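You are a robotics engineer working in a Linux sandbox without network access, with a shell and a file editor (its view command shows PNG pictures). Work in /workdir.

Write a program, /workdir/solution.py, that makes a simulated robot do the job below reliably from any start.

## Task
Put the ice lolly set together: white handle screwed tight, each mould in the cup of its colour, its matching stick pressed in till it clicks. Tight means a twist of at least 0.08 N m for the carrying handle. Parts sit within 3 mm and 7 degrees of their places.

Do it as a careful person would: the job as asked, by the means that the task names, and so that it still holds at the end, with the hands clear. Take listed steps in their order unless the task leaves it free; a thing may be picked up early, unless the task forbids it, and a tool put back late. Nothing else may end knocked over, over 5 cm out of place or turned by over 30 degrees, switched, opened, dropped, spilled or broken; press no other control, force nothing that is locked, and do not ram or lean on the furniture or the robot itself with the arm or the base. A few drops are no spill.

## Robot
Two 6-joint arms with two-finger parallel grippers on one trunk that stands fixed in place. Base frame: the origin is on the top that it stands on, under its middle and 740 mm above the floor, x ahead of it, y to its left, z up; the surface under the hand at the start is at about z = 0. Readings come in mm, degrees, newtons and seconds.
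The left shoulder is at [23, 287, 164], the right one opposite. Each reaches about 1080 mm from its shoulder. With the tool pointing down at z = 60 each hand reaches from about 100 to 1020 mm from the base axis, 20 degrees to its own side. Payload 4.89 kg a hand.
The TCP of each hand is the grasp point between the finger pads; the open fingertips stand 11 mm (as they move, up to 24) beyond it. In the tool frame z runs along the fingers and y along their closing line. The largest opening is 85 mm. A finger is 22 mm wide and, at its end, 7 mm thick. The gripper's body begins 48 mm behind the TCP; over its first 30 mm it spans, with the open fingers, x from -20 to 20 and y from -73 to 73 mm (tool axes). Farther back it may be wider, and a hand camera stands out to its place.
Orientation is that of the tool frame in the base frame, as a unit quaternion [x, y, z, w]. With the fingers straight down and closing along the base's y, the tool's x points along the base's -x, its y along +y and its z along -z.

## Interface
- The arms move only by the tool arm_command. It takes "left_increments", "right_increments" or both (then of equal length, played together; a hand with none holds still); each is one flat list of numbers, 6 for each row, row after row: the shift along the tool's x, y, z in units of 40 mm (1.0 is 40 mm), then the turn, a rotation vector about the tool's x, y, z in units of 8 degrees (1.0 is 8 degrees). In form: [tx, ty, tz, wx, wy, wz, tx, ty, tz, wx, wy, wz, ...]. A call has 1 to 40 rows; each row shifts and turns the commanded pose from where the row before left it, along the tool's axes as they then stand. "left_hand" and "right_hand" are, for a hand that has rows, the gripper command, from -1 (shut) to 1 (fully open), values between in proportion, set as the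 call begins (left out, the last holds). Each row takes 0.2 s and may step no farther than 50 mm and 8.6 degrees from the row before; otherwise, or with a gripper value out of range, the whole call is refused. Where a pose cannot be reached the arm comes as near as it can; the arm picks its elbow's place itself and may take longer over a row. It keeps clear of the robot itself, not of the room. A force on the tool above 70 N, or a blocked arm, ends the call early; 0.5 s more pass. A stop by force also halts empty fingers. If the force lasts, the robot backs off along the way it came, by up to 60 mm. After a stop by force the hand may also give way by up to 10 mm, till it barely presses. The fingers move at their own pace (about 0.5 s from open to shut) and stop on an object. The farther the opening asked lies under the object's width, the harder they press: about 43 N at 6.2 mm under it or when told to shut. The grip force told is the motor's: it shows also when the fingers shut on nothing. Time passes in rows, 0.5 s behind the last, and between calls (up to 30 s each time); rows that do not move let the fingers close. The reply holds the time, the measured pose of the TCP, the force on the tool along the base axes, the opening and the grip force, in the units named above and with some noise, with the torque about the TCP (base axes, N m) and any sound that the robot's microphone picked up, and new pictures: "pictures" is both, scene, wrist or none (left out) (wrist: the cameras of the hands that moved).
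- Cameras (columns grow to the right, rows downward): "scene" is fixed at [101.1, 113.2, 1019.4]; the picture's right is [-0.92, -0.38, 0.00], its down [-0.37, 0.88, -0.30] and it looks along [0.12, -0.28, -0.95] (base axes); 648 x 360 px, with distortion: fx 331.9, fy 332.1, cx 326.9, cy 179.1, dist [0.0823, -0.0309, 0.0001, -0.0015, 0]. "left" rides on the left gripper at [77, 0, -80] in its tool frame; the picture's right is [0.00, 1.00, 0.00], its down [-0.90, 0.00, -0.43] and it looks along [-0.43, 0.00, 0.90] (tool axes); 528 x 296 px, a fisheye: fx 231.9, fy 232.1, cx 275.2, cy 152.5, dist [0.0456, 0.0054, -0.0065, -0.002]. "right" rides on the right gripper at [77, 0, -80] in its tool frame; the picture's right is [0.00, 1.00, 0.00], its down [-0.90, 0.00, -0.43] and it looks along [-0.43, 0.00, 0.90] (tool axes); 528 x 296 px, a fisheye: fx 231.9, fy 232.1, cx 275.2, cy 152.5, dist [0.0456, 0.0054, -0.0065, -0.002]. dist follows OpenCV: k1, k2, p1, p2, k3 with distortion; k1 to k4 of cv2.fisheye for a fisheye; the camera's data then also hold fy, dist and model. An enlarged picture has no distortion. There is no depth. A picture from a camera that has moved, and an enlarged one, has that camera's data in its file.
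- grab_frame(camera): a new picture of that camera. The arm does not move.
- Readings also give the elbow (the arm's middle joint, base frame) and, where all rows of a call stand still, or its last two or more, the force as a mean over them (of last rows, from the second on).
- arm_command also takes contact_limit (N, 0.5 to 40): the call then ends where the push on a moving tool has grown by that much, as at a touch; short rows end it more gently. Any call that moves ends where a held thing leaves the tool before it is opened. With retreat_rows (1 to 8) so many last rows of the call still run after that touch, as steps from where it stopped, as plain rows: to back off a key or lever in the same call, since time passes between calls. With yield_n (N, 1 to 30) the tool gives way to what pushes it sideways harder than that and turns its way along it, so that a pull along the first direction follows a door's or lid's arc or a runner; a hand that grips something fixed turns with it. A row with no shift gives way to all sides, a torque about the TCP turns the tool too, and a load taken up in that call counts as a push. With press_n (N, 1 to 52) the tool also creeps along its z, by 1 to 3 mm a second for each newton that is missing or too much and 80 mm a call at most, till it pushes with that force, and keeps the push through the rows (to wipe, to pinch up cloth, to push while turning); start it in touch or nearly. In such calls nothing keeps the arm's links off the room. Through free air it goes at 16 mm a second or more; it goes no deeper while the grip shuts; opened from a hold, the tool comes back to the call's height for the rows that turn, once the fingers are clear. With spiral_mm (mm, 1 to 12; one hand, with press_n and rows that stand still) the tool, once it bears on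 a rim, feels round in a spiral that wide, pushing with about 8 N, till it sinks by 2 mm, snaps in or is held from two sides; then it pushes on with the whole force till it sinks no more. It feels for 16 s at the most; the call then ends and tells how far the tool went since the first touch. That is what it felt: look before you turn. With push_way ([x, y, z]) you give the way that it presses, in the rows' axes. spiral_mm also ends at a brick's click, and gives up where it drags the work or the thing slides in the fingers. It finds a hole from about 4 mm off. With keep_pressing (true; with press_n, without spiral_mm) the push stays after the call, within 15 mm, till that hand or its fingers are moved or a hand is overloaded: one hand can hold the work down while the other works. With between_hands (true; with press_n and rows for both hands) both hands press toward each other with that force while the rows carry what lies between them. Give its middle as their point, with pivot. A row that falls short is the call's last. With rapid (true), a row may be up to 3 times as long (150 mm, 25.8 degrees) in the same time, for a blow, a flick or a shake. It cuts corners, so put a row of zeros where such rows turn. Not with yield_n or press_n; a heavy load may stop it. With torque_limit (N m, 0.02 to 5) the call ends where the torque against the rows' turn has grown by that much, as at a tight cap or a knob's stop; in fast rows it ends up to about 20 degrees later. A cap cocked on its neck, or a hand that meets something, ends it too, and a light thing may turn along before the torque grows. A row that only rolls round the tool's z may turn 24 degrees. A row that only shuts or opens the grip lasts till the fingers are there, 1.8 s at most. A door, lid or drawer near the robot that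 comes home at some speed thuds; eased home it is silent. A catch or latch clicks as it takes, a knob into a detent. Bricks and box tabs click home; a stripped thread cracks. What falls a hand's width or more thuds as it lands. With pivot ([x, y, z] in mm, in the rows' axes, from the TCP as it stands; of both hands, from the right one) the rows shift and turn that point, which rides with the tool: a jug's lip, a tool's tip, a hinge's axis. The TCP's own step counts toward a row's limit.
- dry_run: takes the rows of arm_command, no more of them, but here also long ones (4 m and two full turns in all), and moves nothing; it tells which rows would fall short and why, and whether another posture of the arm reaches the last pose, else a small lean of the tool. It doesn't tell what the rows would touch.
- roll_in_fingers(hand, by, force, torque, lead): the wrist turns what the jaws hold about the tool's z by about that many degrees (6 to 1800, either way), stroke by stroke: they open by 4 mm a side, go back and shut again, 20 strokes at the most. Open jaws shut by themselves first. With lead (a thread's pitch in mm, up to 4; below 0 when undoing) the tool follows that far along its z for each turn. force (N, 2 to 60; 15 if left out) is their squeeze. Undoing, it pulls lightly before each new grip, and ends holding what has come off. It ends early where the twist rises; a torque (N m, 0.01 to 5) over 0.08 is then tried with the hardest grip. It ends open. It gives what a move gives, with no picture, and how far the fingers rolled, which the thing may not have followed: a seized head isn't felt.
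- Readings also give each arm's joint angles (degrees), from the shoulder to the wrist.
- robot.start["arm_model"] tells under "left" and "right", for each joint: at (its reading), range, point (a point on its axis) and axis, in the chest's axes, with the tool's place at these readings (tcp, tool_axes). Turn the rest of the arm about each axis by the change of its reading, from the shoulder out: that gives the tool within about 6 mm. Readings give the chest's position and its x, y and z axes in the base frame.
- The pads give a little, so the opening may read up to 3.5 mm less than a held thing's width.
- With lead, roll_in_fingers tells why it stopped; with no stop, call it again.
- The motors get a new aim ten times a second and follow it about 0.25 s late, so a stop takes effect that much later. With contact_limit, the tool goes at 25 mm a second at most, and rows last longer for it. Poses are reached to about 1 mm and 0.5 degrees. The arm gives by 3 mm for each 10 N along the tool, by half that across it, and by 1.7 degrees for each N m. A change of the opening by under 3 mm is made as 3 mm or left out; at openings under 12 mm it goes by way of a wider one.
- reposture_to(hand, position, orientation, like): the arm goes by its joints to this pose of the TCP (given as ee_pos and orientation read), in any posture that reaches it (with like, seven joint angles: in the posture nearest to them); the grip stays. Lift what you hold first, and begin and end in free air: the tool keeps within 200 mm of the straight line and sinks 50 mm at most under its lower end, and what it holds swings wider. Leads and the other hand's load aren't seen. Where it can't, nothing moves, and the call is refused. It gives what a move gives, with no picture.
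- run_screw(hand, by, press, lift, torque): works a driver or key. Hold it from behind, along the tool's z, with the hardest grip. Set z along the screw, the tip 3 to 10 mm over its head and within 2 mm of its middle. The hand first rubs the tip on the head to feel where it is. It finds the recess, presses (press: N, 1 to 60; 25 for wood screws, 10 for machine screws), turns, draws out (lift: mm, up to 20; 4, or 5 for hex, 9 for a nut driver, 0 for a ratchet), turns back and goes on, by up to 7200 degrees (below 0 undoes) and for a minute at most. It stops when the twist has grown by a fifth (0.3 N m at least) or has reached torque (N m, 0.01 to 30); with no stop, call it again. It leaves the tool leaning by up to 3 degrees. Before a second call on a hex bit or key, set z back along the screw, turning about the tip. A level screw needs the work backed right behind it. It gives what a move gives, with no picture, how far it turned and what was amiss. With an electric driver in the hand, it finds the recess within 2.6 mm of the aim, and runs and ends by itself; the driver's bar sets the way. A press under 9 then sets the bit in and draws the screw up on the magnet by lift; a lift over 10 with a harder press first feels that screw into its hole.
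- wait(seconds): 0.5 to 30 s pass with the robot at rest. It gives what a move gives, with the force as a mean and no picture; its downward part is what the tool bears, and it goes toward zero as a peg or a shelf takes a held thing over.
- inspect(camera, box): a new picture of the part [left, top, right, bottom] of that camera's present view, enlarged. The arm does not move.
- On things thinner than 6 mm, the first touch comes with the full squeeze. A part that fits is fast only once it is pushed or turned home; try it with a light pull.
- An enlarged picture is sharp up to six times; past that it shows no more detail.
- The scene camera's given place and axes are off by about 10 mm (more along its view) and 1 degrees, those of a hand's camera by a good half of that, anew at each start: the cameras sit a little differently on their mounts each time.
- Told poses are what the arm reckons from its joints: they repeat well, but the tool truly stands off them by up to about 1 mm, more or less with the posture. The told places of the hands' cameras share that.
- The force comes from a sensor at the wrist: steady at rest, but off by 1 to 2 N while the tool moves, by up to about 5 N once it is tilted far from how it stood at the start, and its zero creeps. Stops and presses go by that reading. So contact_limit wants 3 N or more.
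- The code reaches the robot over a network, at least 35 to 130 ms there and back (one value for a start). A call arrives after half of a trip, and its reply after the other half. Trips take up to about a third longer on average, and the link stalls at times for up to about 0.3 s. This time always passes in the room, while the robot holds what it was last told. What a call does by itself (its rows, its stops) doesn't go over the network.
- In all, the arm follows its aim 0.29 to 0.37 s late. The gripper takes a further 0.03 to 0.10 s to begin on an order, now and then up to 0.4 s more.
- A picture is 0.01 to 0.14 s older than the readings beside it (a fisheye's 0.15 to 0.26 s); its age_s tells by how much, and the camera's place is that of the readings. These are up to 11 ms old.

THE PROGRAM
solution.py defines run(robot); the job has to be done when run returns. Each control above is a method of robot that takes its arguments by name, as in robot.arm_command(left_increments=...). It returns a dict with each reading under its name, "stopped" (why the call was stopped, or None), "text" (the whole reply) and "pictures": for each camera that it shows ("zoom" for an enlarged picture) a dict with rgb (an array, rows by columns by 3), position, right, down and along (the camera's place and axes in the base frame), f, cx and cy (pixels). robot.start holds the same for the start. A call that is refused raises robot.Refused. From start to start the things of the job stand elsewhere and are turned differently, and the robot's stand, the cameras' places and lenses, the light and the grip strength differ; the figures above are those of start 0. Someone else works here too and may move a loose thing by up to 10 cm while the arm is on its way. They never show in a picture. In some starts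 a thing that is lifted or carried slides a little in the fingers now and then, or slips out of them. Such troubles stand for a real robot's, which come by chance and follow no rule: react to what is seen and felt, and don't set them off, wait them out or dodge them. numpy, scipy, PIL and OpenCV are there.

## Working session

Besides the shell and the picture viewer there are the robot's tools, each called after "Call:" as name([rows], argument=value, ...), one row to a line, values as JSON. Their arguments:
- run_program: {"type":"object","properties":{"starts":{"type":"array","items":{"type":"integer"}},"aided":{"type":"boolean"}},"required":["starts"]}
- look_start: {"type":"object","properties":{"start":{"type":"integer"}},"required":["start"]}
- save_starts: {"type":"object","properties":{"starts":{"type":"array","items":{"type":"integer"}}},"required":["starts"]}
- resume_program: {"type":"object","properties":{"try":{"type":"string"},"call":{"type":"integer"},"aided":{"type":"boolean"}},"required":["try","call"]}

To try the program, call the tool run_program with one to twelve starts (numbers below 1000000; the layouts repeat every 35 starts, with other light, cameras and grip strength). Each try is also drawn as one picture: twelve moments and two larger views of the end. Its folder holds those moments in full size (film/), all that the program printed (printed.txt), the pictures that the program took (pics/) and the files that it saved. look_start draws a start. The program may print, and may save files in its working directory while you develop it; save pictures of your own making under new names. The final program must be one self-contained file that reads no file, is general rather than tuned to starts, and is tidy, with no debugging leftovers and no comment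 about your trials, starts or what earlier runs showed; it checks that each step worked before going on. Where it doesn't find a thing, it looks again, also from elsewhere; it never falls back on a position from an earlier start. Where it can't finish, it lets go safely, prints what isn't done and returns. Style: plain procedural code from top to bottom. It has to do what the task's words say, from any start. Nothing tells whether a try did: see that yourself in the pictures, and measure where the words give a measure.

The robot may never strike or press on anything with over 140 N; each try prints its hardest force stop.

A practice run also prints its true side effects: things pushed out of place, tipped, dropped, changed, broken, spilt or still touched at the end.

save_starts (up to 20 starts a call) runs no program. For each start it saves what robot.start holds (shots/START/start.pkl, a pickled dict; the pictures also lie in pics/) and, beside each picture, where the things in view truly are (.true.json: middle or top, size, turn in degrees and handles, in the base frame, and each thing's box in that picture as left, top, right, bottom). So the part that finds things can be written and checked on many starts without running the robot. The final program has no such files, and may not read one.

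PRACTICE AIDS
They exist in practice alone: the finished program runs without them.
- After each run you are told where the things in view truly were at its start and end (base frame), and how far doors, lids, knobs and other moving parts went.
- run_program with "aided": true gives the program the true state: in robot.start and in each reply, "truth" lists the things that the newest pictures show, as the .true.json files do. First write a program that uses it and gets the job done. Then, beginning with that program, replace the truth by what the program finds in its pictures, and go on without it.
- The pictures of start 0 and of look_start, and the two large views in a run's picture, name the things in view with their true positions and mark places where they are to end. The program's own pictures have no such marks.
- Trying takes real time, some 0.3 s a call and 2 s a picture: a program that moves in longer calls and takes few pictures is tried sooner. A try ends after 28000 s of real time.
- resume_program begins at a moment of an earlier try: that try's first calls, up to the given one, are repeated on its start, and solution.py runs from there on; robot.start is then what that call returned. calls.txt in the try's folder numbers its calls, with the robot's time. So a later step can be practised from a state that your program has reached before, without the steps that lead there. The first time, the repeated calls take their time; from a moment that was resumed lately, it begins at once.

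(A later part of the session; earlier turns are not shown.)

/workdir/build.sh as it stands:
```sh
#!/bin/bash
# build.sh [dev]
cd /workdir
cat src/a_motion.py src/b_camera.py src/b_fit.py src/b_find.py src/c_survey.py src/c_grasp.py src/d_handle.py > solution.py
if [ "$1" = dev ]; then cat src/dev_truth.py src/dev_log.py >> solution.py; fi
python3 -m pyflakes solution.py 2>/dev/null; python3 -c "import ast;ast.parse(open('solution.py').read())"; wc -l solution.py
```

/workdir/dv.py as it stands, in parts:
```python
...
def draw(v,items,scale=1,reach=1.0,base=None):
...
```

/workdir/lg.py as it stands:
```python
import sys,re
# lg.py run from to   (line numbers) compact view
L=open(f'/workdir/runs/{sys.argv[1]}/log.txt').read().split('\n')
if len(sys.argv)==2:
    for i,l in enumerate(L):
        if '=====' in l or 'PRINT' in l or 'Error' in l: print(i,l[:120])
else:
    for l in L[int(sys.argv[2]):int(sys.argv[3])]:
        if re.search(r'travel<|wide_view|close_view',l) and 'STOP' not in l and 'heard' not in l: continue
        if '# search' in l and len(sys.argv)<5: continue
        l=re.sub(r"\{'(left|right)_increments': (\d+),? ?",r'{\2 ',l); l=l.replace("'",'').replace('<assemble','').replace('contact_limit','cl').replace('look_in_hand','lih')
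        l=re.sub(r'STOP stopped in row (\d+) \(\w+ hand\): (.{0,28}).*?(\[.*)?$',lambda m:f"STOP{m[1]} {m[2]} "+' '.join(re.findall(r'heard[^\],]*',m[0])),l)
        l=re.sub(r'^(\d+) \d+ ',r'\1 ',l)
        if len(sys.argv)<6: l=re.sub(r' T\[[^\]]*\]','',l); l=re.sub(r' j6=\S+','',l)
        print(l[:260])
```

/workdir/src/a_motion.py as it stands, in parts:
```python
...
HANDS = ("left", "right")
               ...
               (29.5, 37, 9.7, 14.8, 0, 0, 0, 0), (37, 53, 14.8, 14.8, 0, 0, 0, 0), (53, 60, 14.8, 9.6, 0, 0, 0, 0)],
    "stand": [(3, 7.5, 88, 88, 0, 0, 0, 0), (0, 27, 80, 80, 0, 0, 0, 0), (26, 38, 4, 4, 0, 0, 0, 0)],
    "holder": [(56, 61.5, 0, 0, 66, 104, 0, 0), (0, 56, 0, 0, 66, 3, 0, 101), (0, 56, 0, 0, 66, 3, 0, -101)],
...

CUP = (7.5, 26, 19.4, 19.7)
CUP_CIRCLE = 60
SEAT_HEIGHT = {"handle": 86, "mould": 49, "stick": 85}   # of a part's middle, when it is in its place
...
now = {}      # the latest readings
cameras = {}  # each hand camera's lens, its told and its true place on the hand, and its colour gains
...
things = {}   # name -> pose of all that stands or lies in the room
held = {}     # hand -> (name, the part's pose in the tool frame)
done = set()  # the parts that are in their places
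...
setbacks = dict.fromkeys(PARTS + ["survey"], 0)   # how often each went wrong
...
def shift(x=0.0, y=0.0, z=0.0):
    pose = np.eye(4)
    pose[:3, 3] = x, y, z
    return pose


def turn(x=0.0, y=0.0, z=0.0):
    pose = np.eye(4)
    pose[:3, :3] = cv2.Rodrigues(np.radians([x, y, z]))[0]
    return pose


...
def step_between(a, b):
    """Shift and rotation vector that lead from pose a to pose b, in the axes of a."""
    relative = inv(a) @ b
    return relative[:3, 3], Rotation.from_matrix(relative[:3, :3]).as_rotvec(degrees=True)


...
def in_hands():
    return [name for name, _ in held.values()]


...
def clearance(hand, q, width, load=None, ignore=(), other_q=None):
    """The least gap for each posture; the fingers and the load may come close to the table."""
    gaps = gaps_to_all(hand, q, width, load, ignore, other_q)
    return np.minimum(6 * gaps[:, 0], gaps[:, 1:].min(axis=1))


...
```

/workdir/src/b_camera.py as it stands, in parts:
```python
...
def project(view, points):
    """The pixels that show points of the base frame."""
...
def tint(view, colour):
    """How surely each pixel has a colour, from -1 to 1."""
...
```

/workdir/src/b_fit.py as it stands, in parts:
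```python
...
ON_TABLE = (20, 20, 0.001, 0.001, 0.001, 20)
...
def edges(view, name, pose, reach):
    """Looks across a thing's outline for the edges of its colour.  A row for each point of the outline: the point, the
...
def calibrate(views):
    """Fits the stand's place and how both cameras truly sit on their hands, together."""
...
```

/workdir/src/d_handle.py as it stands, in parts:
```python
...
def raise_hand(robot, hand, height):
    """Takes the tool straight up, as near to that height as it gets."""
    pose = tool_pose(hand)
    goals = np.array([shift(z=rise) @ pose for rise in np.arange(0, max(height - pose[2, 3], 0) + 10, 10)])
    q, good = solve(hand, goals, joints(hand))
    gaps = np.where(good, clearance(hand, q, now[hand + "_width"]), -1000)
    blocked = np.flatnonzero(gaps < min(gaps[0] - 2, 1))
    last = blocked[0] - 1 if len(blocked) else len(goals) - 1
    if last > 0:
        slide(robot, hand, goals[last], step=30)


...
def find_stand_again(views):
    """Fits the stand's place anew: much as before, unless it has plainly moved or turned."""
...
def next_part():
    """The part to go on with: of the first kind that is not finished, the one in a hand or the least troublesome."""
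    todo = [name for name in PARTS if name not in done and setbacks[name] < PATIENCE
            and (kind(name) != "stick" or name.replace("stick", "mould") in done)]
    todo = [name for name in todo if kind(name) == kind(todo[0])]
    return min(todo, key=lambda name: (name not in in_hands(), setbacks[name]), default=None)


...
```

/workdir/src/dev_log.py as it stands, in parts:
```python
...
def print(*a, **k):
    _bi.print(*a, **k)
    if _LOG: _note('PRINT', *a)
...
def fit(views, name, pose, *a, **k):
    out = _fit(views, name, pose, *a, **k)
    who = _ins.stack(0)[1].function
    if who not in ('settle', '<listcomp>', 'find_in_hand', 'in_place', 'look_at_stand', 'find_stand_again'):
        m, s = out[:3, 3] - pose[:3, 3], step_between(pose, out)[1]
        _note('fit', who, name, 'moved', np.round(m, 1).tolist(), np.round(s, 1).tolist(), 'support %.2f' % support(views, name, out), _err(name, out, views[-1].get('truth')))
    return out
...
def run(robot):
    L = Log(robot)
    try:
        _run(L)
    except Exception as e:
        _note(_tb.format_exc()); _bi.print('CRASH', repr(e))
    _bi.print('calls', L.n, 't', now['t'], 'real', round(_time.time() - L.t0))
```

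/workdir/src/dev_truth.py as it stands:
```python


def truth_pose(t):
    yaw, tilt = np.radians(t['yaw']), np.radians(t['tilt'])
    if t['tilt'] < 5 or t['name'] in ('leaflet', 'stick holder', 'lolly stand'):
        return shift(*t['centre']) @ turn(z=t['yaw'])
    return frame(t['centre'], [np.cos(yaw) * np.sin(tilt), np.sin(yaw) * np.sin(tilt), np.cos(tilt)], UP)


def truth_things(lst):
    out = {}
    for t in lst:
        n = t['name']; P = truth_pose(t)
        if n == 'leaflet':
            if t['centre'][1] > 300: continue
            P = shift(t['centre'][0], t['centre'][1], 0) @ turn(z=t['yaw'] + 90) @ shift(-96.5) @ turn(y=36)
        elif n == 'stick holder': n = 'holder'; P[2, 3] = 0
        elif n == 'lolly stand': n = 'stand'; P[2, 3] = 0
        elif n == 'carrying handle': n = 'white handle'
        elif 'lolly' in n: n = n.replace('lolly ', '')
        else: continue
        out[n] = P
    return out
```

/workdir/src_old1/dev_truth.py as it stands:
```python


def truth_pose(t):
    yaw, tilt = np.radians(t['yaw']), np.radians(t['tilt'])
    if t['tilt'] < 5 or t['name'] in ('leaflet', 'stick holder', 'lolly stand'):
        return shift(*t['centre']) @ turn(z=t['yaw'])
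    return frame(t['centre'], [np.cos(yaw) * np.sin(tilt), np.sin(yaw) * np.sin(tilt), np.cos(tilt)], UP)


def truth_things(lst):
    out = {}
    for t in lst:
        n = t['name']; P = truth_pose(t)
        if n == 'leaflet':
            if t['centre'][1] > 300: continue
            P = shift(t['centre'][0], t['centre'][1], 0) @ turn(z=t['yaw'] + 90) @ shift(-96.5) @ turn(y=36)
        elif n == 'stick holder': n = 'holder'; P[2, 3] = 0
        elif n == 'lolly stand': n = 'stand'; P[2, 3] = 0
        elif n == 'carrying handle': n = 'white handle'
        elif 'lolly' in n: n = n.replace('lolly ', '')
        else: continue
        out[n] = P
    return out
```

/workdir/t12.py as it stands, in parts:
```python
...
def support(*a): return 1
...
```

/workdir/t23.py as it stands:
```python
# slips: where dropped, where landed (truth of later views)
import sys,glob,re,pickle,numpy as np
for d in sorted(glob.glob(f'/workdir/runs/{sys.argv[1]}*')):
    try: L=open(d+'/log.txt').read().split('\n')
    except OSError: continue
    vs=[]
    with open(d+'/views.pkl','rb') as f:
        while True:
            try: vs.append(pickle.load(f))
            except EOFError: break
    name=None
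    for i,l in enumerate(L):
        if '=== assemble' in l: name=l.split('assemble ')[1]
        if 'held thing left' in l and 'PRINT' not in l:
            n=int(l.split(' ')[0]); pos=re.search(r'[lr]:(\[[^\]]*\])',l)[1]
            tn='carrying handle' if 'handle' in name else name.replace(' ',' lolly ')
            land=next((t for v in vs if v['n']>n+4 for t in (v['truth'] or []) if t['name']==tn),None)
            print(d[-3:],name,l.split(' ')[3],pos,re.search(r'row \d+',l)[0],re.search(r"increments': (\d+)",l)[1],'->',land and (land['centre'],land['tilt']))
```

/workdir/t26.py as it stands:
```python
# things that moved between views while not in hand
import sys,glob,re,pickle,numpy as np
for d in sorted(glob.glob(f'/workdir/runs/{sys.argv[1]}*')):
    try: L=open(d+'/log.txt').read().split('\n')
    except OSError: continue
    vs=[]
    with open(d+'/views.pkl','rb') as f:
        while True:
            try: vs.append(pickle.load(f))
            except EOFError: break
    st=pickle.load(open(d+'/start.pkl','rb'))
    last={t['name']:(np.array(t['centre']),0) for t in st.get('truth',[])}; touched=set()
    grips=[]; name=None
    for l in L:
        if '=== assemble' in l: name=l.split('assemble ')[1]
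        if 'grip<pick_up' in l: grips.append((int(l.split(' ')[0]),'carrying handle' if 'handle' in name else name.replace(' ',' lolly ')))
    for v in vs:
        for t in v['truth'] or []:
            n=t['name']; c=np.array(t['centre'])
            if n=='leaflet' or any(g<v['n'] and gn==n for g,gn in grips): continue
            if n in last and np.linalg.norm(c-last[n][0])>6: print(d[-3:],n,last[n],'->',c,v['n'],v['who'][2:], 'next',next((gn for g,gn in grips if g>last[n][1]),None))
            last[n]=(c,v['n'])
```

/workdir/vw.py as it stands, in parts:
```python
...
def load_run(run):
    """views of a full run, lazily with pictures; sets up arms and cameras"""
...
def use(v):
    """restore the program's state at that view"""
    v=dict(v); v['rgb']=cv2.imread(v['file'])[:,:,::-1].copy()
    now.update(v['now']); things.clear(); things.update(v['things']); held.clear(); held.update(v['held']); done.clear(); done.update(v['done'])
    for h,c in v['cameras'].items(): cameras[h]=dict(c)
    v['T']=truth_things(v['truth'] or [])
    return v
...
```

```bash
cd /workdir; cp -r src src_021; python sm.py 021; python t23.py 021; python t26.py 021; for d in runs/021*; do echo -n "${d: -3}:$(grep -c 'heard: snap' $d/log.txt),$(grep "'press_n': 12}" $d/log.txt | grep twist | tail -1 | grep -oE 'T\[[^]]*\]' | sed 's/.*, //') "; done
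```

```text
021_start178 586
    584 The set is put together.
021_start179 649
    244 spiral l:[228.1, -15.5, 87.1]
    274 blue mould: the blue mould has to be taken anew
    647 The set is put together.
021_start180 653
    143 stand moved [0.3, 0.2] -1.6 support 0.51 err [1.0, 0.2] yaw -3.2
    148 spiral r:[297.9, -95.0, 88.3]
    266 travel<aim<set_in STOP stopped in row 5 (right hand): the held thing left the tool; the commanded pose is now the measured one ['head pan,
    267 blue mould: the right hand did not arrive (stopped in row 5 (right hand): the held thing left the tool; the commanded pose is now the measured one)
    477 in hand True orange stick [-24.2, -0.3, 28.1] moved [2.2, -0.3, 3.9] 0.1 support 0.82 err [-0.9, -2.6, -0.9] tilt 59.0/58.0
    651 The set is put together.
021_start183 617
    194 orange mould: the orange mould is not where it was
    615 The set is put together.
021_start184 589
    587 The set is put together.
021_start185 594
    592 The set is put together.
021_start186 583
    150 spiral r:[318.2, -63.1, 90.3]
    278 spiral l:[225.8, -107.1, 87.7]
    581 The set is put together.
021_start189 599
    144 stand moved [0.6, 0.4] -1.0 support 0.47 err [0.7, -0.4] yaw -3.3
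    149 spiral l:[297.8, -96.3, 90.2]
    169 in hand True green mould [0.1, -0.4, 47.2] moved [-0.8, -0.4, 4.1] 0.8 support 0.82 err [0.2, -1.5, -3.9] tilt 0.9/0.0
    182 spiral l:[350.5, -71.9, 90.1]
    237 in hand True pink mould [-0.4, 0.3, 37.7] moved [-0.3, 0.7, -5.2] 1.2 support 0.82 err [-0.2, 1.4, -2.6] tilt 1.2/0.0
    295 in hand True purple mould [-0.3, -0.4, 47.5] moved [-0.1, -0.4, 4.2] 0.9 support 0.83 err [0.3, -1.4, -4.2] tilt 1.1/0.0
    344 in hand True yellow stick [2.0, -1.1, 47.5] moved [1.6, -0.6, 4.3] 0.3 support 0.78 err [3.4, 1.3, -0.2] tilt 0.5/0.0
    374 in hand True green stick [-12.7, 0.8, 39.3] moved [6.8, 0.8, 4.2] 17.5 support 0.78 err [-0.5, -1.2, 0.2] tilt 74.6/76.0
    597 The set is put together.
021_start191 642
    42 search purple stick None
    69 white handle: the white handle is not where it was
    104 search purple stick None
    640 The set is put together.
021_start192 576
    183 spiral l:[360.0, -28.0, 89.3]
    574 The set is put together.
021_start193 578
    141 stand moved [-2.5, -1.3] -2.9 support 0.52 err [-3.0, 0.5] yaw -1.2
    150 spiral l:[333.7, -71.8, 92.1]
    155 stand moved [-0.7, -0.7] 0.3 support 0.68 err [-2.6, 0.6] yaw -2.7
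    183 spiral l:[331.3, -13.1, 91.0]
    576 The set is put together.
021_start196 621
    326 slide<raise_hand<lift the arm would meet the robot's body; short by 14.0 mm and 0.0 degrees
    332 in hand True yellow stick [24.6, -0.7, 14.7] moved [-1.8, -0.7, -4.0] 12.5 support 0.82 err [-1.2, -1.6, -0.4] tilt 27.1/27.0
    381 in hand True green stick [21.3, 0.9, 11.9] moved [-6.9, 0.9, -2.6] 2.6 support 0.74 err [0.2, -5.4, -2.5] tilt 46.9/47.0
    393 in hand True green stick [1.4, -0.5, 38.3] moved [2.8, 0.7, -7.6] 0.3 support 0.77 err [-0.3, 1.4, -0.5] tilt 0.7/0.0
    439 in hand True orange stick [1.9, -0.4, 47.6] moved [1.1, 0.2, 4.2] 0.4 support 0.77 err [1.7, 0.3, -0.2] tilt 0.4/0.0
    514 in hand True blue stick [13.8, 0.7, 15.1] moved [-6.6, 0.7, -1.4] 2.5 support 0.69 err [0.7, -4.6, -2.2] tilt 49.5/50.0
    619 The set is put together.
180 blue mould travel<aim<set_in [167.0, 20.6, 188.5] row 5 36 -> ([126.0, 85.0, 17.0], 88)
183 orange lolly mould (array([151., 304.,  41.]), 34) -> [164. 314.  41.] 44 ['hand_over', 'assemble'] next carrying handle
183 orange lolly mould (array([164., 314.,  41.]), 44) -> [180. 327.  41.] 51 ['set_in', 'assemble'] next yellow lolly mould
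191 carrying handle (array([357., 163.,  16.]), 46) -> [382.  66.  15.] 52 ['assemble', 'assemble'] next carrying handle
178:6,0.5] 179:6,0.43] 180:6,0.35] 183:6,0.28] 184:6,0.45] 185:6,0.21] 186:6,0.39] 189:6,0.64] 191:6,0.46] 192:6,0.47] 193:6,0.56] 196:6,0.35] 
```

```bash
cd /workdir; python lg.py 021_start183 43 66; python lg.py 021_start179 250 276; python lg.py 021_start196 320 334
```

```text
   # =========== assemble white handle
30  in_reach<can_fetch<choose_grasp dry_run {18 }   [every row is in reach]
31 83.3 set_opening<pick_up  {3 left_hand: -0.25} l:[268.5, -21.8, 155.6] F[-0.1, 0.3, 0.3] w31.5 g0.1  
33 88.1 slide<pick_up  {5 } l:[312.7, 131.1, 71.3] F[-0.2, 0.0, 0.3] w31.5 g0.1  
   # fit pick_up white handle moved [-1.0, -0.4, 0.0] [-0.2, -0.2, 0.0] support 0.91 err [-0.5, -1.2, 0.0] tilt 90.8/91.0
35 89.2 slide<pick_up  {1 } l:[311.4, 130.8, 71.3] F[-0.1, 0.3, 0.3] w31.5 g0.0  
36 91.9 slide<pick_up  {10 cl: 4} l:[311.7, 130.1, 30.6] F[0.1, -0.1, 0.3] w31.5 g0.0  
37 93.5 set_opening<grip<pick_up  {3 left_hand: -1.0} l:[311.7, 130.1, 30.6] F[0.1, 0.2, 0.7] w14.5 g21.7  
38 94.7 lift  {2 } l:[311.3, 131.2, 100.5] F[-0.1, -0.1, 0.0] w14.5 g21.8  
39 95.9 slide<raise_hand<lift  {2 } l:[311.1, 130.8, 130.4] F[0.1, 0.2, -0.1] w14.5 g22.5  
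40 99.1 set_opening<meet<hand_over  {3 right_hand: 0.22} r:[399.3, -319.7, 338.7] F[0.0, 0.1, 0.4] w52.1 g0.1  
43 111.5 slide<meet<hand_over  {5 } r:[339.7, 167.4, 190.6] F[1.9, -0.9, 0.7] w52.1 g0.1  
   # in hand True white handle [-2.7, -1.1, 11.9] moved [2.1, -1.1, -2.6] 0.2 support 0.77 err [-1.2, 3.9, 0.2] tilt 50.4/51.0
45 112.5 slide<hand_over  {1 } r:[340.3, 169.6, 190.5] F[2.2, -1.1, 0.6] w52.1 g0.0  
46 115.3 slide<hand_over  {10 cl: 4} r:[339.1, 201.4, 164.4] F[2.4, -0.8, 0.8] w52.1 g0.2  
47 116.8 set_opening<grip<hand_over  {3 right_hand: -1.0} r:[339.2, 200.6, 163.9] F[2.3, -1.0, 0.0] w29.6 g22.0  
48 118.4 set_opening<hand_over  {3 left_hand: -0.19} l:[339.9, 253.0, 137.9] F[-0.2, -0.6, 2.3] w35.3 g0.0  
49 120.0 slide<back_off<hand_over  {4 } l:[339.3, 298.0, 190.7] F[0.6, -1.0, 2.1] w35.3 g0.0  
   # in place True pink mould support 0.82 err [-0.2, -0.8, -0.0] tilt 0.0/0.0
   # =========== assemble blue mould
192  in_reach<can_fetch<choose_grasp dry_run {25 }   ["left hand would fall short: row 24, 25 (row 24: the arm would meet the robots body; short by 9.0 mm and 0.0 degrees; no clear posture reaches the last pose from here; it does with the tool turned by [10.0,
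193  in_reach<can_fetch<choose_grasp dry_run {26 }   ["left hand would fall short: row 26 (row 26: the arm would meet the robots body; short by 6.0 mm and 0.0 degrees; no clear posture reaches the last pose from here; it does with the tool turned by [13.0, -6.
194  in_reach<can_fetch<choose_grasp dry_run {19 }   ["left hand would fall short: row 18 (row 18: the arm would meet the robots body; short by 10.0 mm and 0.0 degrees; no clear posture reaches the last pose from here; it does with the tool turned by [5.0, 14.
195  in_reach<can_fetch<choose_grasp dry_run {21 }   ["left hand would fall short: row 20 (row 20: the arm would meet the robots body; short by 9.0 mm and 0.0 degrees; no clear posture reaches the last pose from here; it does with the tool turned by [6.0, -13.
196  in_reach<can_fetch<choose_grasp dry_run {16 }   ["left hand would fall short: row 16 (row 16: the arm would meet the robots body; short by 23.0 mm and 0.0 degrees; no clear posture reaches the last pose from here; it does with the tool turned by [0.0, 15.
197  in_reach<can_fetch<choose_grasp dry_run {29 }   [every row is in reach]
198 391.0 set_opening<pick_up  {3 left_hand: 0.18} l:[228.6, -14.2, 199.4] F[-0.2, 0.1, -0.3] w48.4 g0.0  
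200 397.9 slide<pick_up  {5 } l:[210.9, 344.5, 75.7] F[-0.8, 0.3, -0.2] w48.4 g0.1  
   # fit pick_up blue mould moved [1.8, 0.2, 0.0] [-0.2, 0.0, -0.2] support 0.80 err [2.9, 0.7, 0.0] tilt 0.2/0.0
202 398.9 slide<pick_up  {1 } l:[214.0, 345.2, 75.7] F[-0.9, 0.6, -0.2] w48.4 g0.1  
203 401.6 slide<pick_up  {10 cl: 4} l:[194.0, 348.2, 40.4] F[-0.7, 0.4, 0.1] w48.4 g0.0  
204 403.1 set_opening<grip<pick_up  {3 left_hand: -1.0} l:[194.0, 348.1, 40.4] F[-0.2, 0.5, 0.2] w32.8 g27.4  
205 404.2 lift  {2 } l:[193.9, 348.0, 65.4] F[-0.2, 0.4, -0.5] w32.8 g27.8  
206 405.7 slide<raise_hand<lift  {4 } l:[194.4, 347.9, 145.0] F[-0.8, 0.8, 0.0] w32.8 g27.5  
208 411.8 slide<put_down<meet  {3 } l:[319.5, 200.8, 85.6] F[-0.5, 0.0, 0.1] w32.8 g27.6  
209 414.8 slide<put_down<meet  {14 cl: 3} l:[320.8, 199.9, 46.5] F[-0.3, 0.0, 1.5] w32.8 g28.0 STOP13 the force on the tool change 
210 416.3 set_opening<let_go<put_down  {3 left_hand: 0.36} l:[320.7, 199.9, 46.5] F[-0.8, 0.0, 0.2] w58.3 g0.1  
211 417.6 slide<back_off<put_down  {3 } l:[320.4, 199.6, 86.5] F[-0.6, 0.0, 0.0] w58.3 g0.1  
212 419.6 slide<raise_hand<put_down  {6 } l:[320.3, 199.7, 206.2] F[-0.3, 0.1, -0.6] w58.3 g0.0  
   # PRINT blue mould: the blue mould has to be taken anew
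213 421.2 recover<_run_code wait {seconds: 1} l:[320.4, 199.7, 206.2] F[-0.3, -0.2, -0.5] w58.3 g0.0 r:[399.1, -320.5, 339.6] F[-0.2, -0.2, 0.0] w44.7 g0.0  
   # fit pick_up yellow stick moved [0.5, 0.3, -0.1] [-0.1, 0.1, 0.0] support 0.86 err [0.8, 0.6, -0.6] tilt 108.6/109.0
243 465.7 slide<pick_up  {1 } r:[166.8, -255.7, 80.5] F[0.5, -0.5, 1.4] w28.8 g0.1  
244 468.3 slide<pick_up  {9 cl: 4} r:[147.5, -254.6, 45.4] F[0.3, -0.2, 1.1] w28.8 g0.1  
245 470.1 set_opening<grip<pick_up  {3 right_hand: -1.0} r:[147.8, -254.5, 45.9] F[0.3, -0.4, 2.0] w4.0 g18.5  
246 471.5 lift  {2 } r:[147.1, -254.5, 114.9] F[0.3, -0.5, 0.7] w4.0 g18.3  
247 472.7 slide<raise_hand<lift  {3 } r:[148.3, -254.1, 141.3] F[3.2, 0.3, -4.8] w4.0 g18.5  ["right hand out of reach, approached as far as the arm can: row 2 (row 2: the arm would meet the robots body; short by 14.0 mm and 0.0 degrees)", the right upper arm 
248 475.4 set_opening<meet<hand_over  {3 left_hand: -0.11} l:[380.5, 339.2, 341.6] F[-0.2, -1.4, -0.8] w37.6 g0.1  [the right upper arm leant on something, up to 5 N]
251 483.8 slide<meet<hand_over  {5 } l:[419.9, 211.7, 193.8] F[-0.9, 3.8, -1.7] w37.6 g0.2  
   # in hand True yellow stick [24.6, -0.7, 14.7] moved [-1.8, -0.7, -4.0] 12.5 support 0.82 err [-1.2, -1.6, -0.4] tilt 27.1/27.0
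253 485.6 slide<back_off<meet  {4 } l:[419.6, 249.9, 240.5] F[-0.3, 2.9, -1.8] w38.1 g0.1  
```

```bash
cd /workdir; cat > t25.py <<'E'
exec(open('vw.py').read())
cv2.setNumThreads(1)
def again(views,free,prior):
    moved = fit(views, "stand", prior, ON_TABLE)
    span = 12 if support(views, "cups", moved) > 0.45 else 180
    turned = max((moved @ turn(z=yaw) for yaw in range(-span, span, 2)), key=lambda pose: support(views, "cups", pose))
    poses = [fit(views, "stand", pose, f, reaches=(2, 1.5, 1, 1)) for pose,f in ((prior,(20,20,.001,.001,.001,free)), (turned,ON_TABLE))]
    shares = np.array([support(views, "stand", pose) + support(views, "cups", pose) for pose in poses]) + [0.1, 0]
    return poses[shares.argmax()]
def one(run):
    out=[]; est=None
    for v0 in [v for v in load_run(run) if 'look_at_stand' in v['who']]:
        v=use(v0); T=v['T'].get('stand')
        if T is None: continue
        if len(done)>5: break
        if est is None: est=[things['stand']]*4; first=step_between(T,est[0])[1][2]
        est=[again([v],f,e) for f,e in zip((20,0.5,0.25,0.12),est)]
        out.append([int(run[-3:]),v['n'],len(done),first]+[step_between(T,e)[1][2] for e in est])
    return out
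from multiprocessing import Pool
with Pool(2) as p: R=np.array(sum(p.map(one,[os.path.basename(d) for d in sorted(glob.glob('runs/021_*'))]),[]))
np.set_printoptions(precision=2,suppress=True,linewidth=200)
print(len(R)); print('rms',np.sqrt((R**2).mean(0))); print('max',np.abs(R).max(0)); print((np.abs(R)>2).sum(0)); print(R[np.abs(R[:,5:]).max(1)>2.2])
E
OMP_NUM_THREADS=1 OPENBLAS_NUM_THREADS=1 python t25.py
```

```text
204
rms [186.42 158.15   3.12   0.37   1.22   1.21   1.33   1.31]
max [196.   263.     5.     0.81   3.28   3.01   3.     3.61]
[204 204 108   0  21  23  27  24]
[[178.   100.     1.     0.34   1.83   2.29   1.84   1.81]
 [178.   115.     1.     0.34   2.01   2.3    1.87   1.83]
 [178.   117.     1.     0.34  -0.35   2.5   -0.55  -0.53]
 [178.   124.     2.     0.34  -0.67   2.29  -0.56  -0.54]
 [179.   100.     1.     0.28   1.96   2.65  -3.     3.61]
 [179.   115.     1.     0.28  -2.32  -2.32  -2.92  -2.29]
 [179.   117.     1.     0.28  -1.94  -2.12  -2.93  -2.27]
 [179.   124.     2.     0.28  -1.68  -1.92  -2.89  -2.25]
 [179.   137.     2.     0.28  -1.58  -1.77  -2.65  -2.21]
 [179.   139.     2.     0.28  -1.57  -1.66  -2.39  -2.17]
 [180.    99.     1.     0.01  -1.61  -1.68   2.56  -1.1 ]
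 [184.    55.     0.     0.21   2.25   2.21   2.28   2.27]
 [186.   116.     1.     0.4   -2.81  -3.01  -1.51  -1.47]
 [186.   124.     2.     0.4   -2.31  -2.75  -1.47  -1.47]
 [186.   184.     4.     0.4    1.71   2.21   0.03  -0.32]
 [186.   186.     4.     0.4    2.44   2.37   2.63   2.66]
 [191.   159.     1.    -0.36   2.35   2.35   2.33   2.35]
 [192.   101.     1.     0.81  -1.17  -1.47   2.78   2.87]
 [192.   116.     1.     0.81  -1.47  -1.51   2.77  -1.55]
 [192.   118.     1.     0.81  -0.72  -1.33   2.82  -1.54]
 [192.   125.     2.     0.81  -0.83  -1.22   2.69  -1.53]
 [193.   100.     1.     0.59   1.66   2.01   2.33   2.53]
 [193.   185.     4.     0.59   2.55   2.3    2.19   2.1 ]
 [196.   101.     1.    -0.11   1.86   1.64   2.32   2.31]
 [196.   115.     1.    -0.11  -0.22   1.03   2.35   2.32]
 [196.   117.     1.    -0.11  -0.09   0.66   2.31   2.31]
 [196.   124.     2.    -0.11  -0.17   0.25   2.27   2.31]]
```

```bash
cd /workdir; cat > t24.py <<'E'
exec(open('vw.py').read())
ims=[]
for run,n in (('021_start179',100),('021_start196',101)):
    v=use(next(v for v in load_run(run) if v['n']==n)); T=v['T']['stand']; P=fit([v],'stand',T,(20,20,.001,.001,.001,.001),reaches=(2,1.5,1,1))
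    print([round(support([v],'cups',P@turn(z=a)),2) for a in np.arange(-4,4.1,1)])
    im=draw(v,[('stand',P)],scale=2,reach=2); 
    f=edges(v,'cups',P,2.); px=(project(v,f[:,:3]+np.nan_to_num(f[:,6:7])*f[:,3:6])+0.5)*2-0.5
    for p,r in zip(px,f):
        if np.isfinite(r[6]): cv2.circle(im,(int(p[0]),int(p[1])),1,(0,0,0),-1)
    c=px.mean(0).astype(int); ims.append(im[max(c[1]-340,0):max(c[1]-340,0)+680,100:960])
cv2.imwrite('v/a.png',np.hstack(ims)[:,:,::-1])
E
python t24.py
```

```text
[np.float64(0.6), np.float64(0.61), np.float64(0.6), np.float64(0.5), np.float64(0.55), np.float64(0.6), np.float64(0.62), np.float64(0.54), np.float64(0.56)]
[np.float64(0.63), np.float64(0.65), np.float64(0.69), np.float64(0.65), np.float64(0.55), np.float64(0.55), np.float64(0.68), np.float64(0.7), np.float64(0.64)]
```

View /workdir/v/a.png

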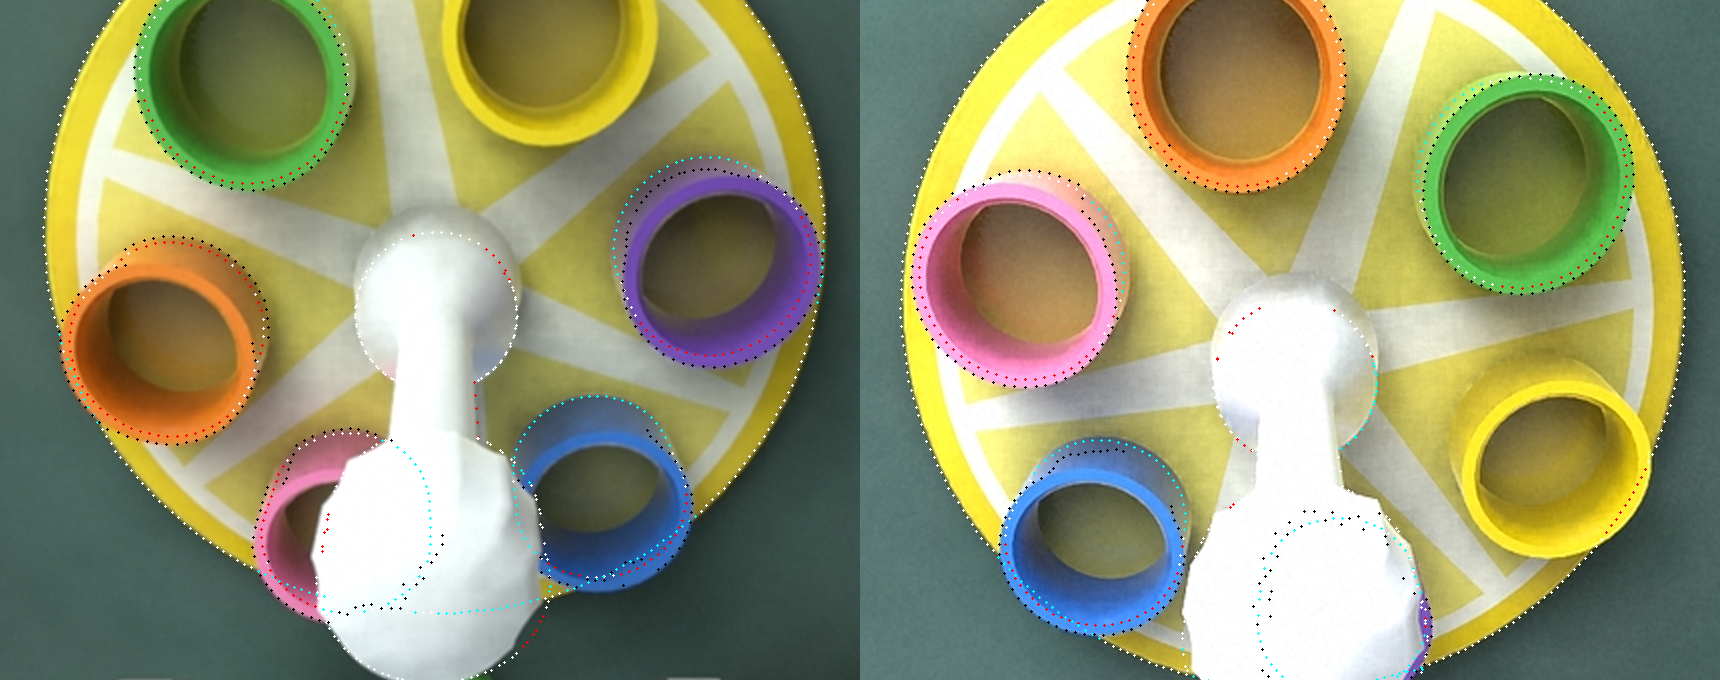

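```bash
cd /workdir; cat > t29.py <<'E'
exec(open('vw.py').read())
V=[]
for d in sorted(glob.glob('runs/021_*')):
    for v0 in [v for v in load_run(os.path.basename(d)) if 'look_at_stand' in v['who'] and len(v['done'])<=1][:4:1]:
        v=use(v0); T=v['T'].get('stand')
        if T is None: continue
        tint(v,'table'); P=fit([v],'stand',T,(20,20,.001,.001,.001,.001),reaches=(2,1.5,1,1)); V.append((v,P,{h:dict(c) for h,c in cameras.items()}))
V=V[::2]; done.clear()
def score(c):
    global CUP,CUP_CIRCLE
    CUP=(7.5,c[0],c[1],c[2]); CUP_CIRCLE=c[3]; s=[]
    for v,P,cam in V: cameras.update(cam); s.append(support([v],'cups',P))
    return np.mean(s)
x=np.array([26,19.4,19.7,60.]); best=score(x); print(len(V),best)
for step in (1,0.5,0.25):
    better=True
    while better:
        better=False
        for i in range(4):
            for sg in (1,-1):
                y=x.copy(); y[i]+=sg*step*(2 if i==0 else 1); s=score(y)
                if s>best: x,best,better=y,s,True
    print(x,best)
E
OMP_NUM_THREADS=1 OPENBLAS_NUM_THREADS=1 python t29.py
```

```text
24 0.5882896159743761
[28.  11.4 20.7 60. ] 0.8599161343425639
[29.  10.9 20.7 60. ] 0.8644220500810113
[28.5 10.9 20.7 60. ] 0.8664286009237121
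```

```bash
cd /workdir; cat > t25.py <<'E'
exec(open('vw.py').read())
cv2.setNumThreads(1)
CUPS=[(7.5,26,19.4,19.7),(7.5,28.5,19.4,20.7),(7.5,28.5,15,20.7),(24,28.5,20,20.7)]
def one(run):
    global CUP
    vs=load_run(run); res=[]
    first=[v for v in vs if 'first_survey' in v['who'] or (v['n']<30 and 'tour' in v['who'])]; first=[use(v) for v in first]
    gains={h:c['gains'] for h,c in cameras.items()}; rough=things['stand']
    later=[use(v) for v in vs if 'look_at_stand' in v['who'] and len(v['done'])<=5]; dones=[v['done'] for v in later]
    for CUP in CUPS:
        done.clear(); things['stand']=rough
        for h in HANDS: cameras[h]['mount']=np.eye(4)
        for v in first: v.update({k:v[k] for k in ()})
        calibrate([v for v in first if v['dist'] is not None]); calibrate(first)
        T=next(v['T']['stand'] for v in first if 'stand' in v['T']); m,s=step_between(T,things['stand']); rows=[]
        for v,dn in zip(later,dones):
            done.clear(); done.update(dn)
            find_stand_again([v]); a,b=step_between(v['T']['stand'],things['stand']); rows.append([np.hypot(*a[:2]),b[2],support([v],'cups',things['stand'])])
        res.append((np.hypot(*m[:2]),s[2],support(first,'stand',T@shift(*m)@turn(*s)) if not done.clear() else 0,rows))
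    return res
from multiprocessing import Pool
with Pool(2) as p: R=p.map(one,[os.path.basename(d) for d in sorted(glob.glob('runs/021_*'))])
np.set_printoptions(precision=2,suppress=True,linewidth=200)
for i,c in enumerate(CUPS):
    F=np.array([r[i][:3] for r in R]); A=np.vstack([r[i][3] for r in R])
    print(c,'first rms',np.sqrt((F**2).mean(0)),'min sup %.2f'%F[:,2].min(),'later rms',np.sqrt((A**2).mean(0)),'max',np.abs(A).max(0),'min sup %.2f'%A[:,2].min())
E
OMP_NUM_THREADS=1 OPENBLAS_NUM_THREADS=1 python t25.py
```

```text
(7.5, 26, 19.4, 19.7) first rms [0.8  0.4  0.79] min sup 0.77 later rms [1.26 1.21 0.55] max [3.02 3.43 0.76] min sup 0.26
(7.5, 28.5, 19.4, 20.7) first rms [0.72 0.25 0.83] min sup 0.80 later rms [1.22 0.38 0.66] max [3.1  1.08 0.88] min sup 0.35
(7.5, 28.5, 15, 20.7) first rms [0.71 0.25 0.8 ] min sup 0.77 later rms [1.24 0.33 0.65] max [3.17 0.9  0.93] min sup 0.39
(24, 28.5, 20, 20.7) first rms [0.72 0.25 0.81] min sup 0.77 later rms [1.25 0.34 0.68] max [3.2  0.95 0.93] min sup 0.41
```

```bash
cd /workdir; python - <<'E'
def sub(f,a,b):
    s=open('src/'+f).read(); assert s.count(a)==1,(f,a,s.count(a)); open('src/'+f,'w').write(s.replace(a,b))
sub('a_motion.py','CUP = (7.5, 26, 19.4, 19.7)\nCUP_CIRCLE = 60','CUP = (7.5, 28.5, 19.4, 20.7)   # z0, z1 and the radii there\nCUP_CIRCLE = 60                 # the radius on which the cups stand')
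sub('a_motion.py','(0, 27, 80, 80, 0, 0, 0, 0), (26, 38','(0, 28, 80, 80, 0, 0, 0, 0), (26, 38')
sub('d_handle.py','''    gaps = np.where(good, clearance(hand, q, now[hand + "_width"]), -1000)
''','''    gaps = np.where(good, clearance(hand, q, now[hand + "_width"], held.get(hand), ignore=["stand", *done]), -1000)
''')
sub('d_handle.py','''    """The part to go on with: of the first kind that is not finished, the one in a hand or the least troublesome."""
''','''    """The part to go on with.  Of the first kind that is not finished: the one in a hand, else one that has fallen onto
    the stand, else the least troublesome."""
''')
sub('d_handle.py','''    return min(todo, key=lambda name: (name not in in_hands(), setbacks[name]), default=None)
''','''    on_stand = [name for name in todo if name in things and np.hypot(*(things[name] - things["stand"])[:2, 3]) < 100]
    return min(todo, key=lambda name: (name not in in_hands(), setbacks[name] - 3 * (name in on_stand)), default=None)
''')
E
./build.sh; awk 'length>120 {print FILENAME": "FNR": "length}' src/[a-d]_*.py | wc -l;  awk 'length>120 {print FILENAME":"FNR": "$0}' src/[a-d]_*.py
```

```text
1471 solution.py
18
src/a_motion.py:367:     moves = [shift(z=rise) for rise in (50, 110, 200)] + [shift(*80 * way, rise) for way in RING[::10] for rise in (25, 110)]
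src/a_motion.py:431:     """The tool's poses, a row apart, on a way to the goal that is clear of everything known; none if there is no way."""
src/b_camera.py:37:         cameras[hand] = {"lens": view, "on tool": inv(tool_pose(hand)) @ view["told"], "mount": np.eye(4), "gains": np.ones(3)}
src/b_find.py:14:             view["votes", colour] = np.select([tint(view, colour) > 0, tint(view, "table") > 0], [1, -1], -0.25).astype(np.float32)
src/b_find.py:31:             total = total + weight * cv2.warpAffine(maps[colour, z], np.array([[1, 0, -dy], [0, 1, -dx]]), x.shape[::-1])
src/b_find.py:50:     pattern += [("table", 0.73 * z, side * (210 + 6 * sign), z, sign) for z in (10, 30, 50) for side in (1, -1) for sign in (1, -1)]
src/b_fit.py:105:     """Weighted linear equations for the small shift and turn (in the axes of centre) that lay an outline on its edges."""
src/c_grasp.py:49:     """How to turn a held part about its axis to set it in.  Sticks go parallel, as the leaflet shows, where they can."""
src/c_grasp.py:76:         grasps += [(top_grasp(name, roll, lean), TOP_GRASP[kind(name)][1], abs(lean) / 2) for roll in rolls for lean in leans]
src/c_grasp.py:80:         for heading in np.degrees(np.arctan2(axis[1], axis[0])) + np.arange(0, 360, 360 if lean == 0 else 45 if lean < 20 else 24):
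src/c_grasp.py:158:     poses = np.array([shift(x, y, z) @ turn(z=90 * SIDE[taker] + heading) @ turn(y=slant + lean) @ turn(z=180) @ inv(square)
src/c_grasp.py:176:                           gap_between(mine, radii, theirs[:, their_link < 6], their_radii[their_link < 6]) - 10], axis=0)
src/c_survey.py:26:             views.append(close_view(robot, hand, extent(subject, things[subject])) if subject else wide_view(robot, hand))
src/c_survey.py:70:     calibrate(views + [view for hand in (views[-1]["hand"], views[0]["hand"]) for view in tour(robot, hand, near, "stand")])
src/d_handle.py:61:     """Measures how a part sits in the fingers: much as before, unless it has plainly slid.  Tells whether it is seen."""
src/d_handle.py:141:     """Holds a part out to the other hand, which comes up to it and looks.  Gives that hand's pose in the part's frame."""
src/d_handle.py:202:     """Brings a held part over its place, by what the camera sees of both.  Gives the tool's pose with the part seated."""
src/d_handle.py:293:     first_turn = [axis @ turn(z=degrees) @ inv(axis) @ start for degrees in np.arange(6, min(120, 170 - wrist_roll(hand)), 6)]
```

```bash
cd /workdir && ls && wc -l solution.py src/*.py && awk 'length>120 {print FILENAME": "FNR": "length}' src/[a-d]_*.py
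```

```text
base.py
build.sh
data.py
dry.pkl
dv.py
edges.json
lg.py
lib0.py
mont.py
pics
plot_layouts.py
runs
shots
sm.py
solution.py
src
src_021
src_old1
start0
t1.py
t10.py
t11.py
t12.out
t12.py
t13.py
t14.py
t15.py
t16.py
t17.py
t18.py
t19.py
t2.py
t20.py
t21.py
t22.py
t23.py
t24.py
t25.py
t26.py
t27.py
t28.py
t29.py
t3.py
t4.py
t5.py
t6.py
t7.py
t8.py
t9.py
v
vw.py
  1471 solution.py
   444 src/a_motion.py
    81 src/b_camera.py
   134 src/b_find.py
   151 src/b_fit.py
   179 src/c_grasp.py
    96 src/c_survey.py
   386 src/d_handle.py
    88 src/dev_log.py
    23 src/dev_truth.py
    61 src/exp1.py
    22 src/exp2.py
    25 src/exp3.py
    22 src/exp4.py
    48 src/exp5.py
    10 src/exp6.py
  3241 total
src/a_motion.py: 367: 125
src/a_motion.py: 431: 121
src/b_camera.py: 37: 127
src/b_find.py: 14: 131
src/b_find.py: 31: 121
src/b_find.py: 50: 132
src/b_fit.py: 105: 122
src/c_grasp.py: 49: 121
src/c_grasp.py: 76: 126
src/c_grasp.py: 80: 131
src/c_grasp.py: 158: 124
src/c_grasp.py: 176: 121
src/c_survey.py: 26: 122
src/c_survey.py: 70: 124
src/d_handle.py: 61: 121
src/d_handle.py: 141: 122
src/d_handle.py: 202: 122
src/d_handle.py: 293: 126
```

```bash
cd /workdir && cat build.sh
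```

```text
#!/bin/bash
# build.sh [dev]
cd /workdir
cat src/a_motion.py src/b_camera.py src/b_fit.py src/b_find.py src/c_survey.py src/c_grasp.py src/d_handle.py > solution.py
if [ "$1" = dev ]; then cat src/dev_truth.py src/dev_log.py >> solution.py; fi
python3 -m pyflakes solution.py 2>/dev/null; python3 -c "import ast;ast.parse(open('solution.py').read())"; wc -l solution.py
```

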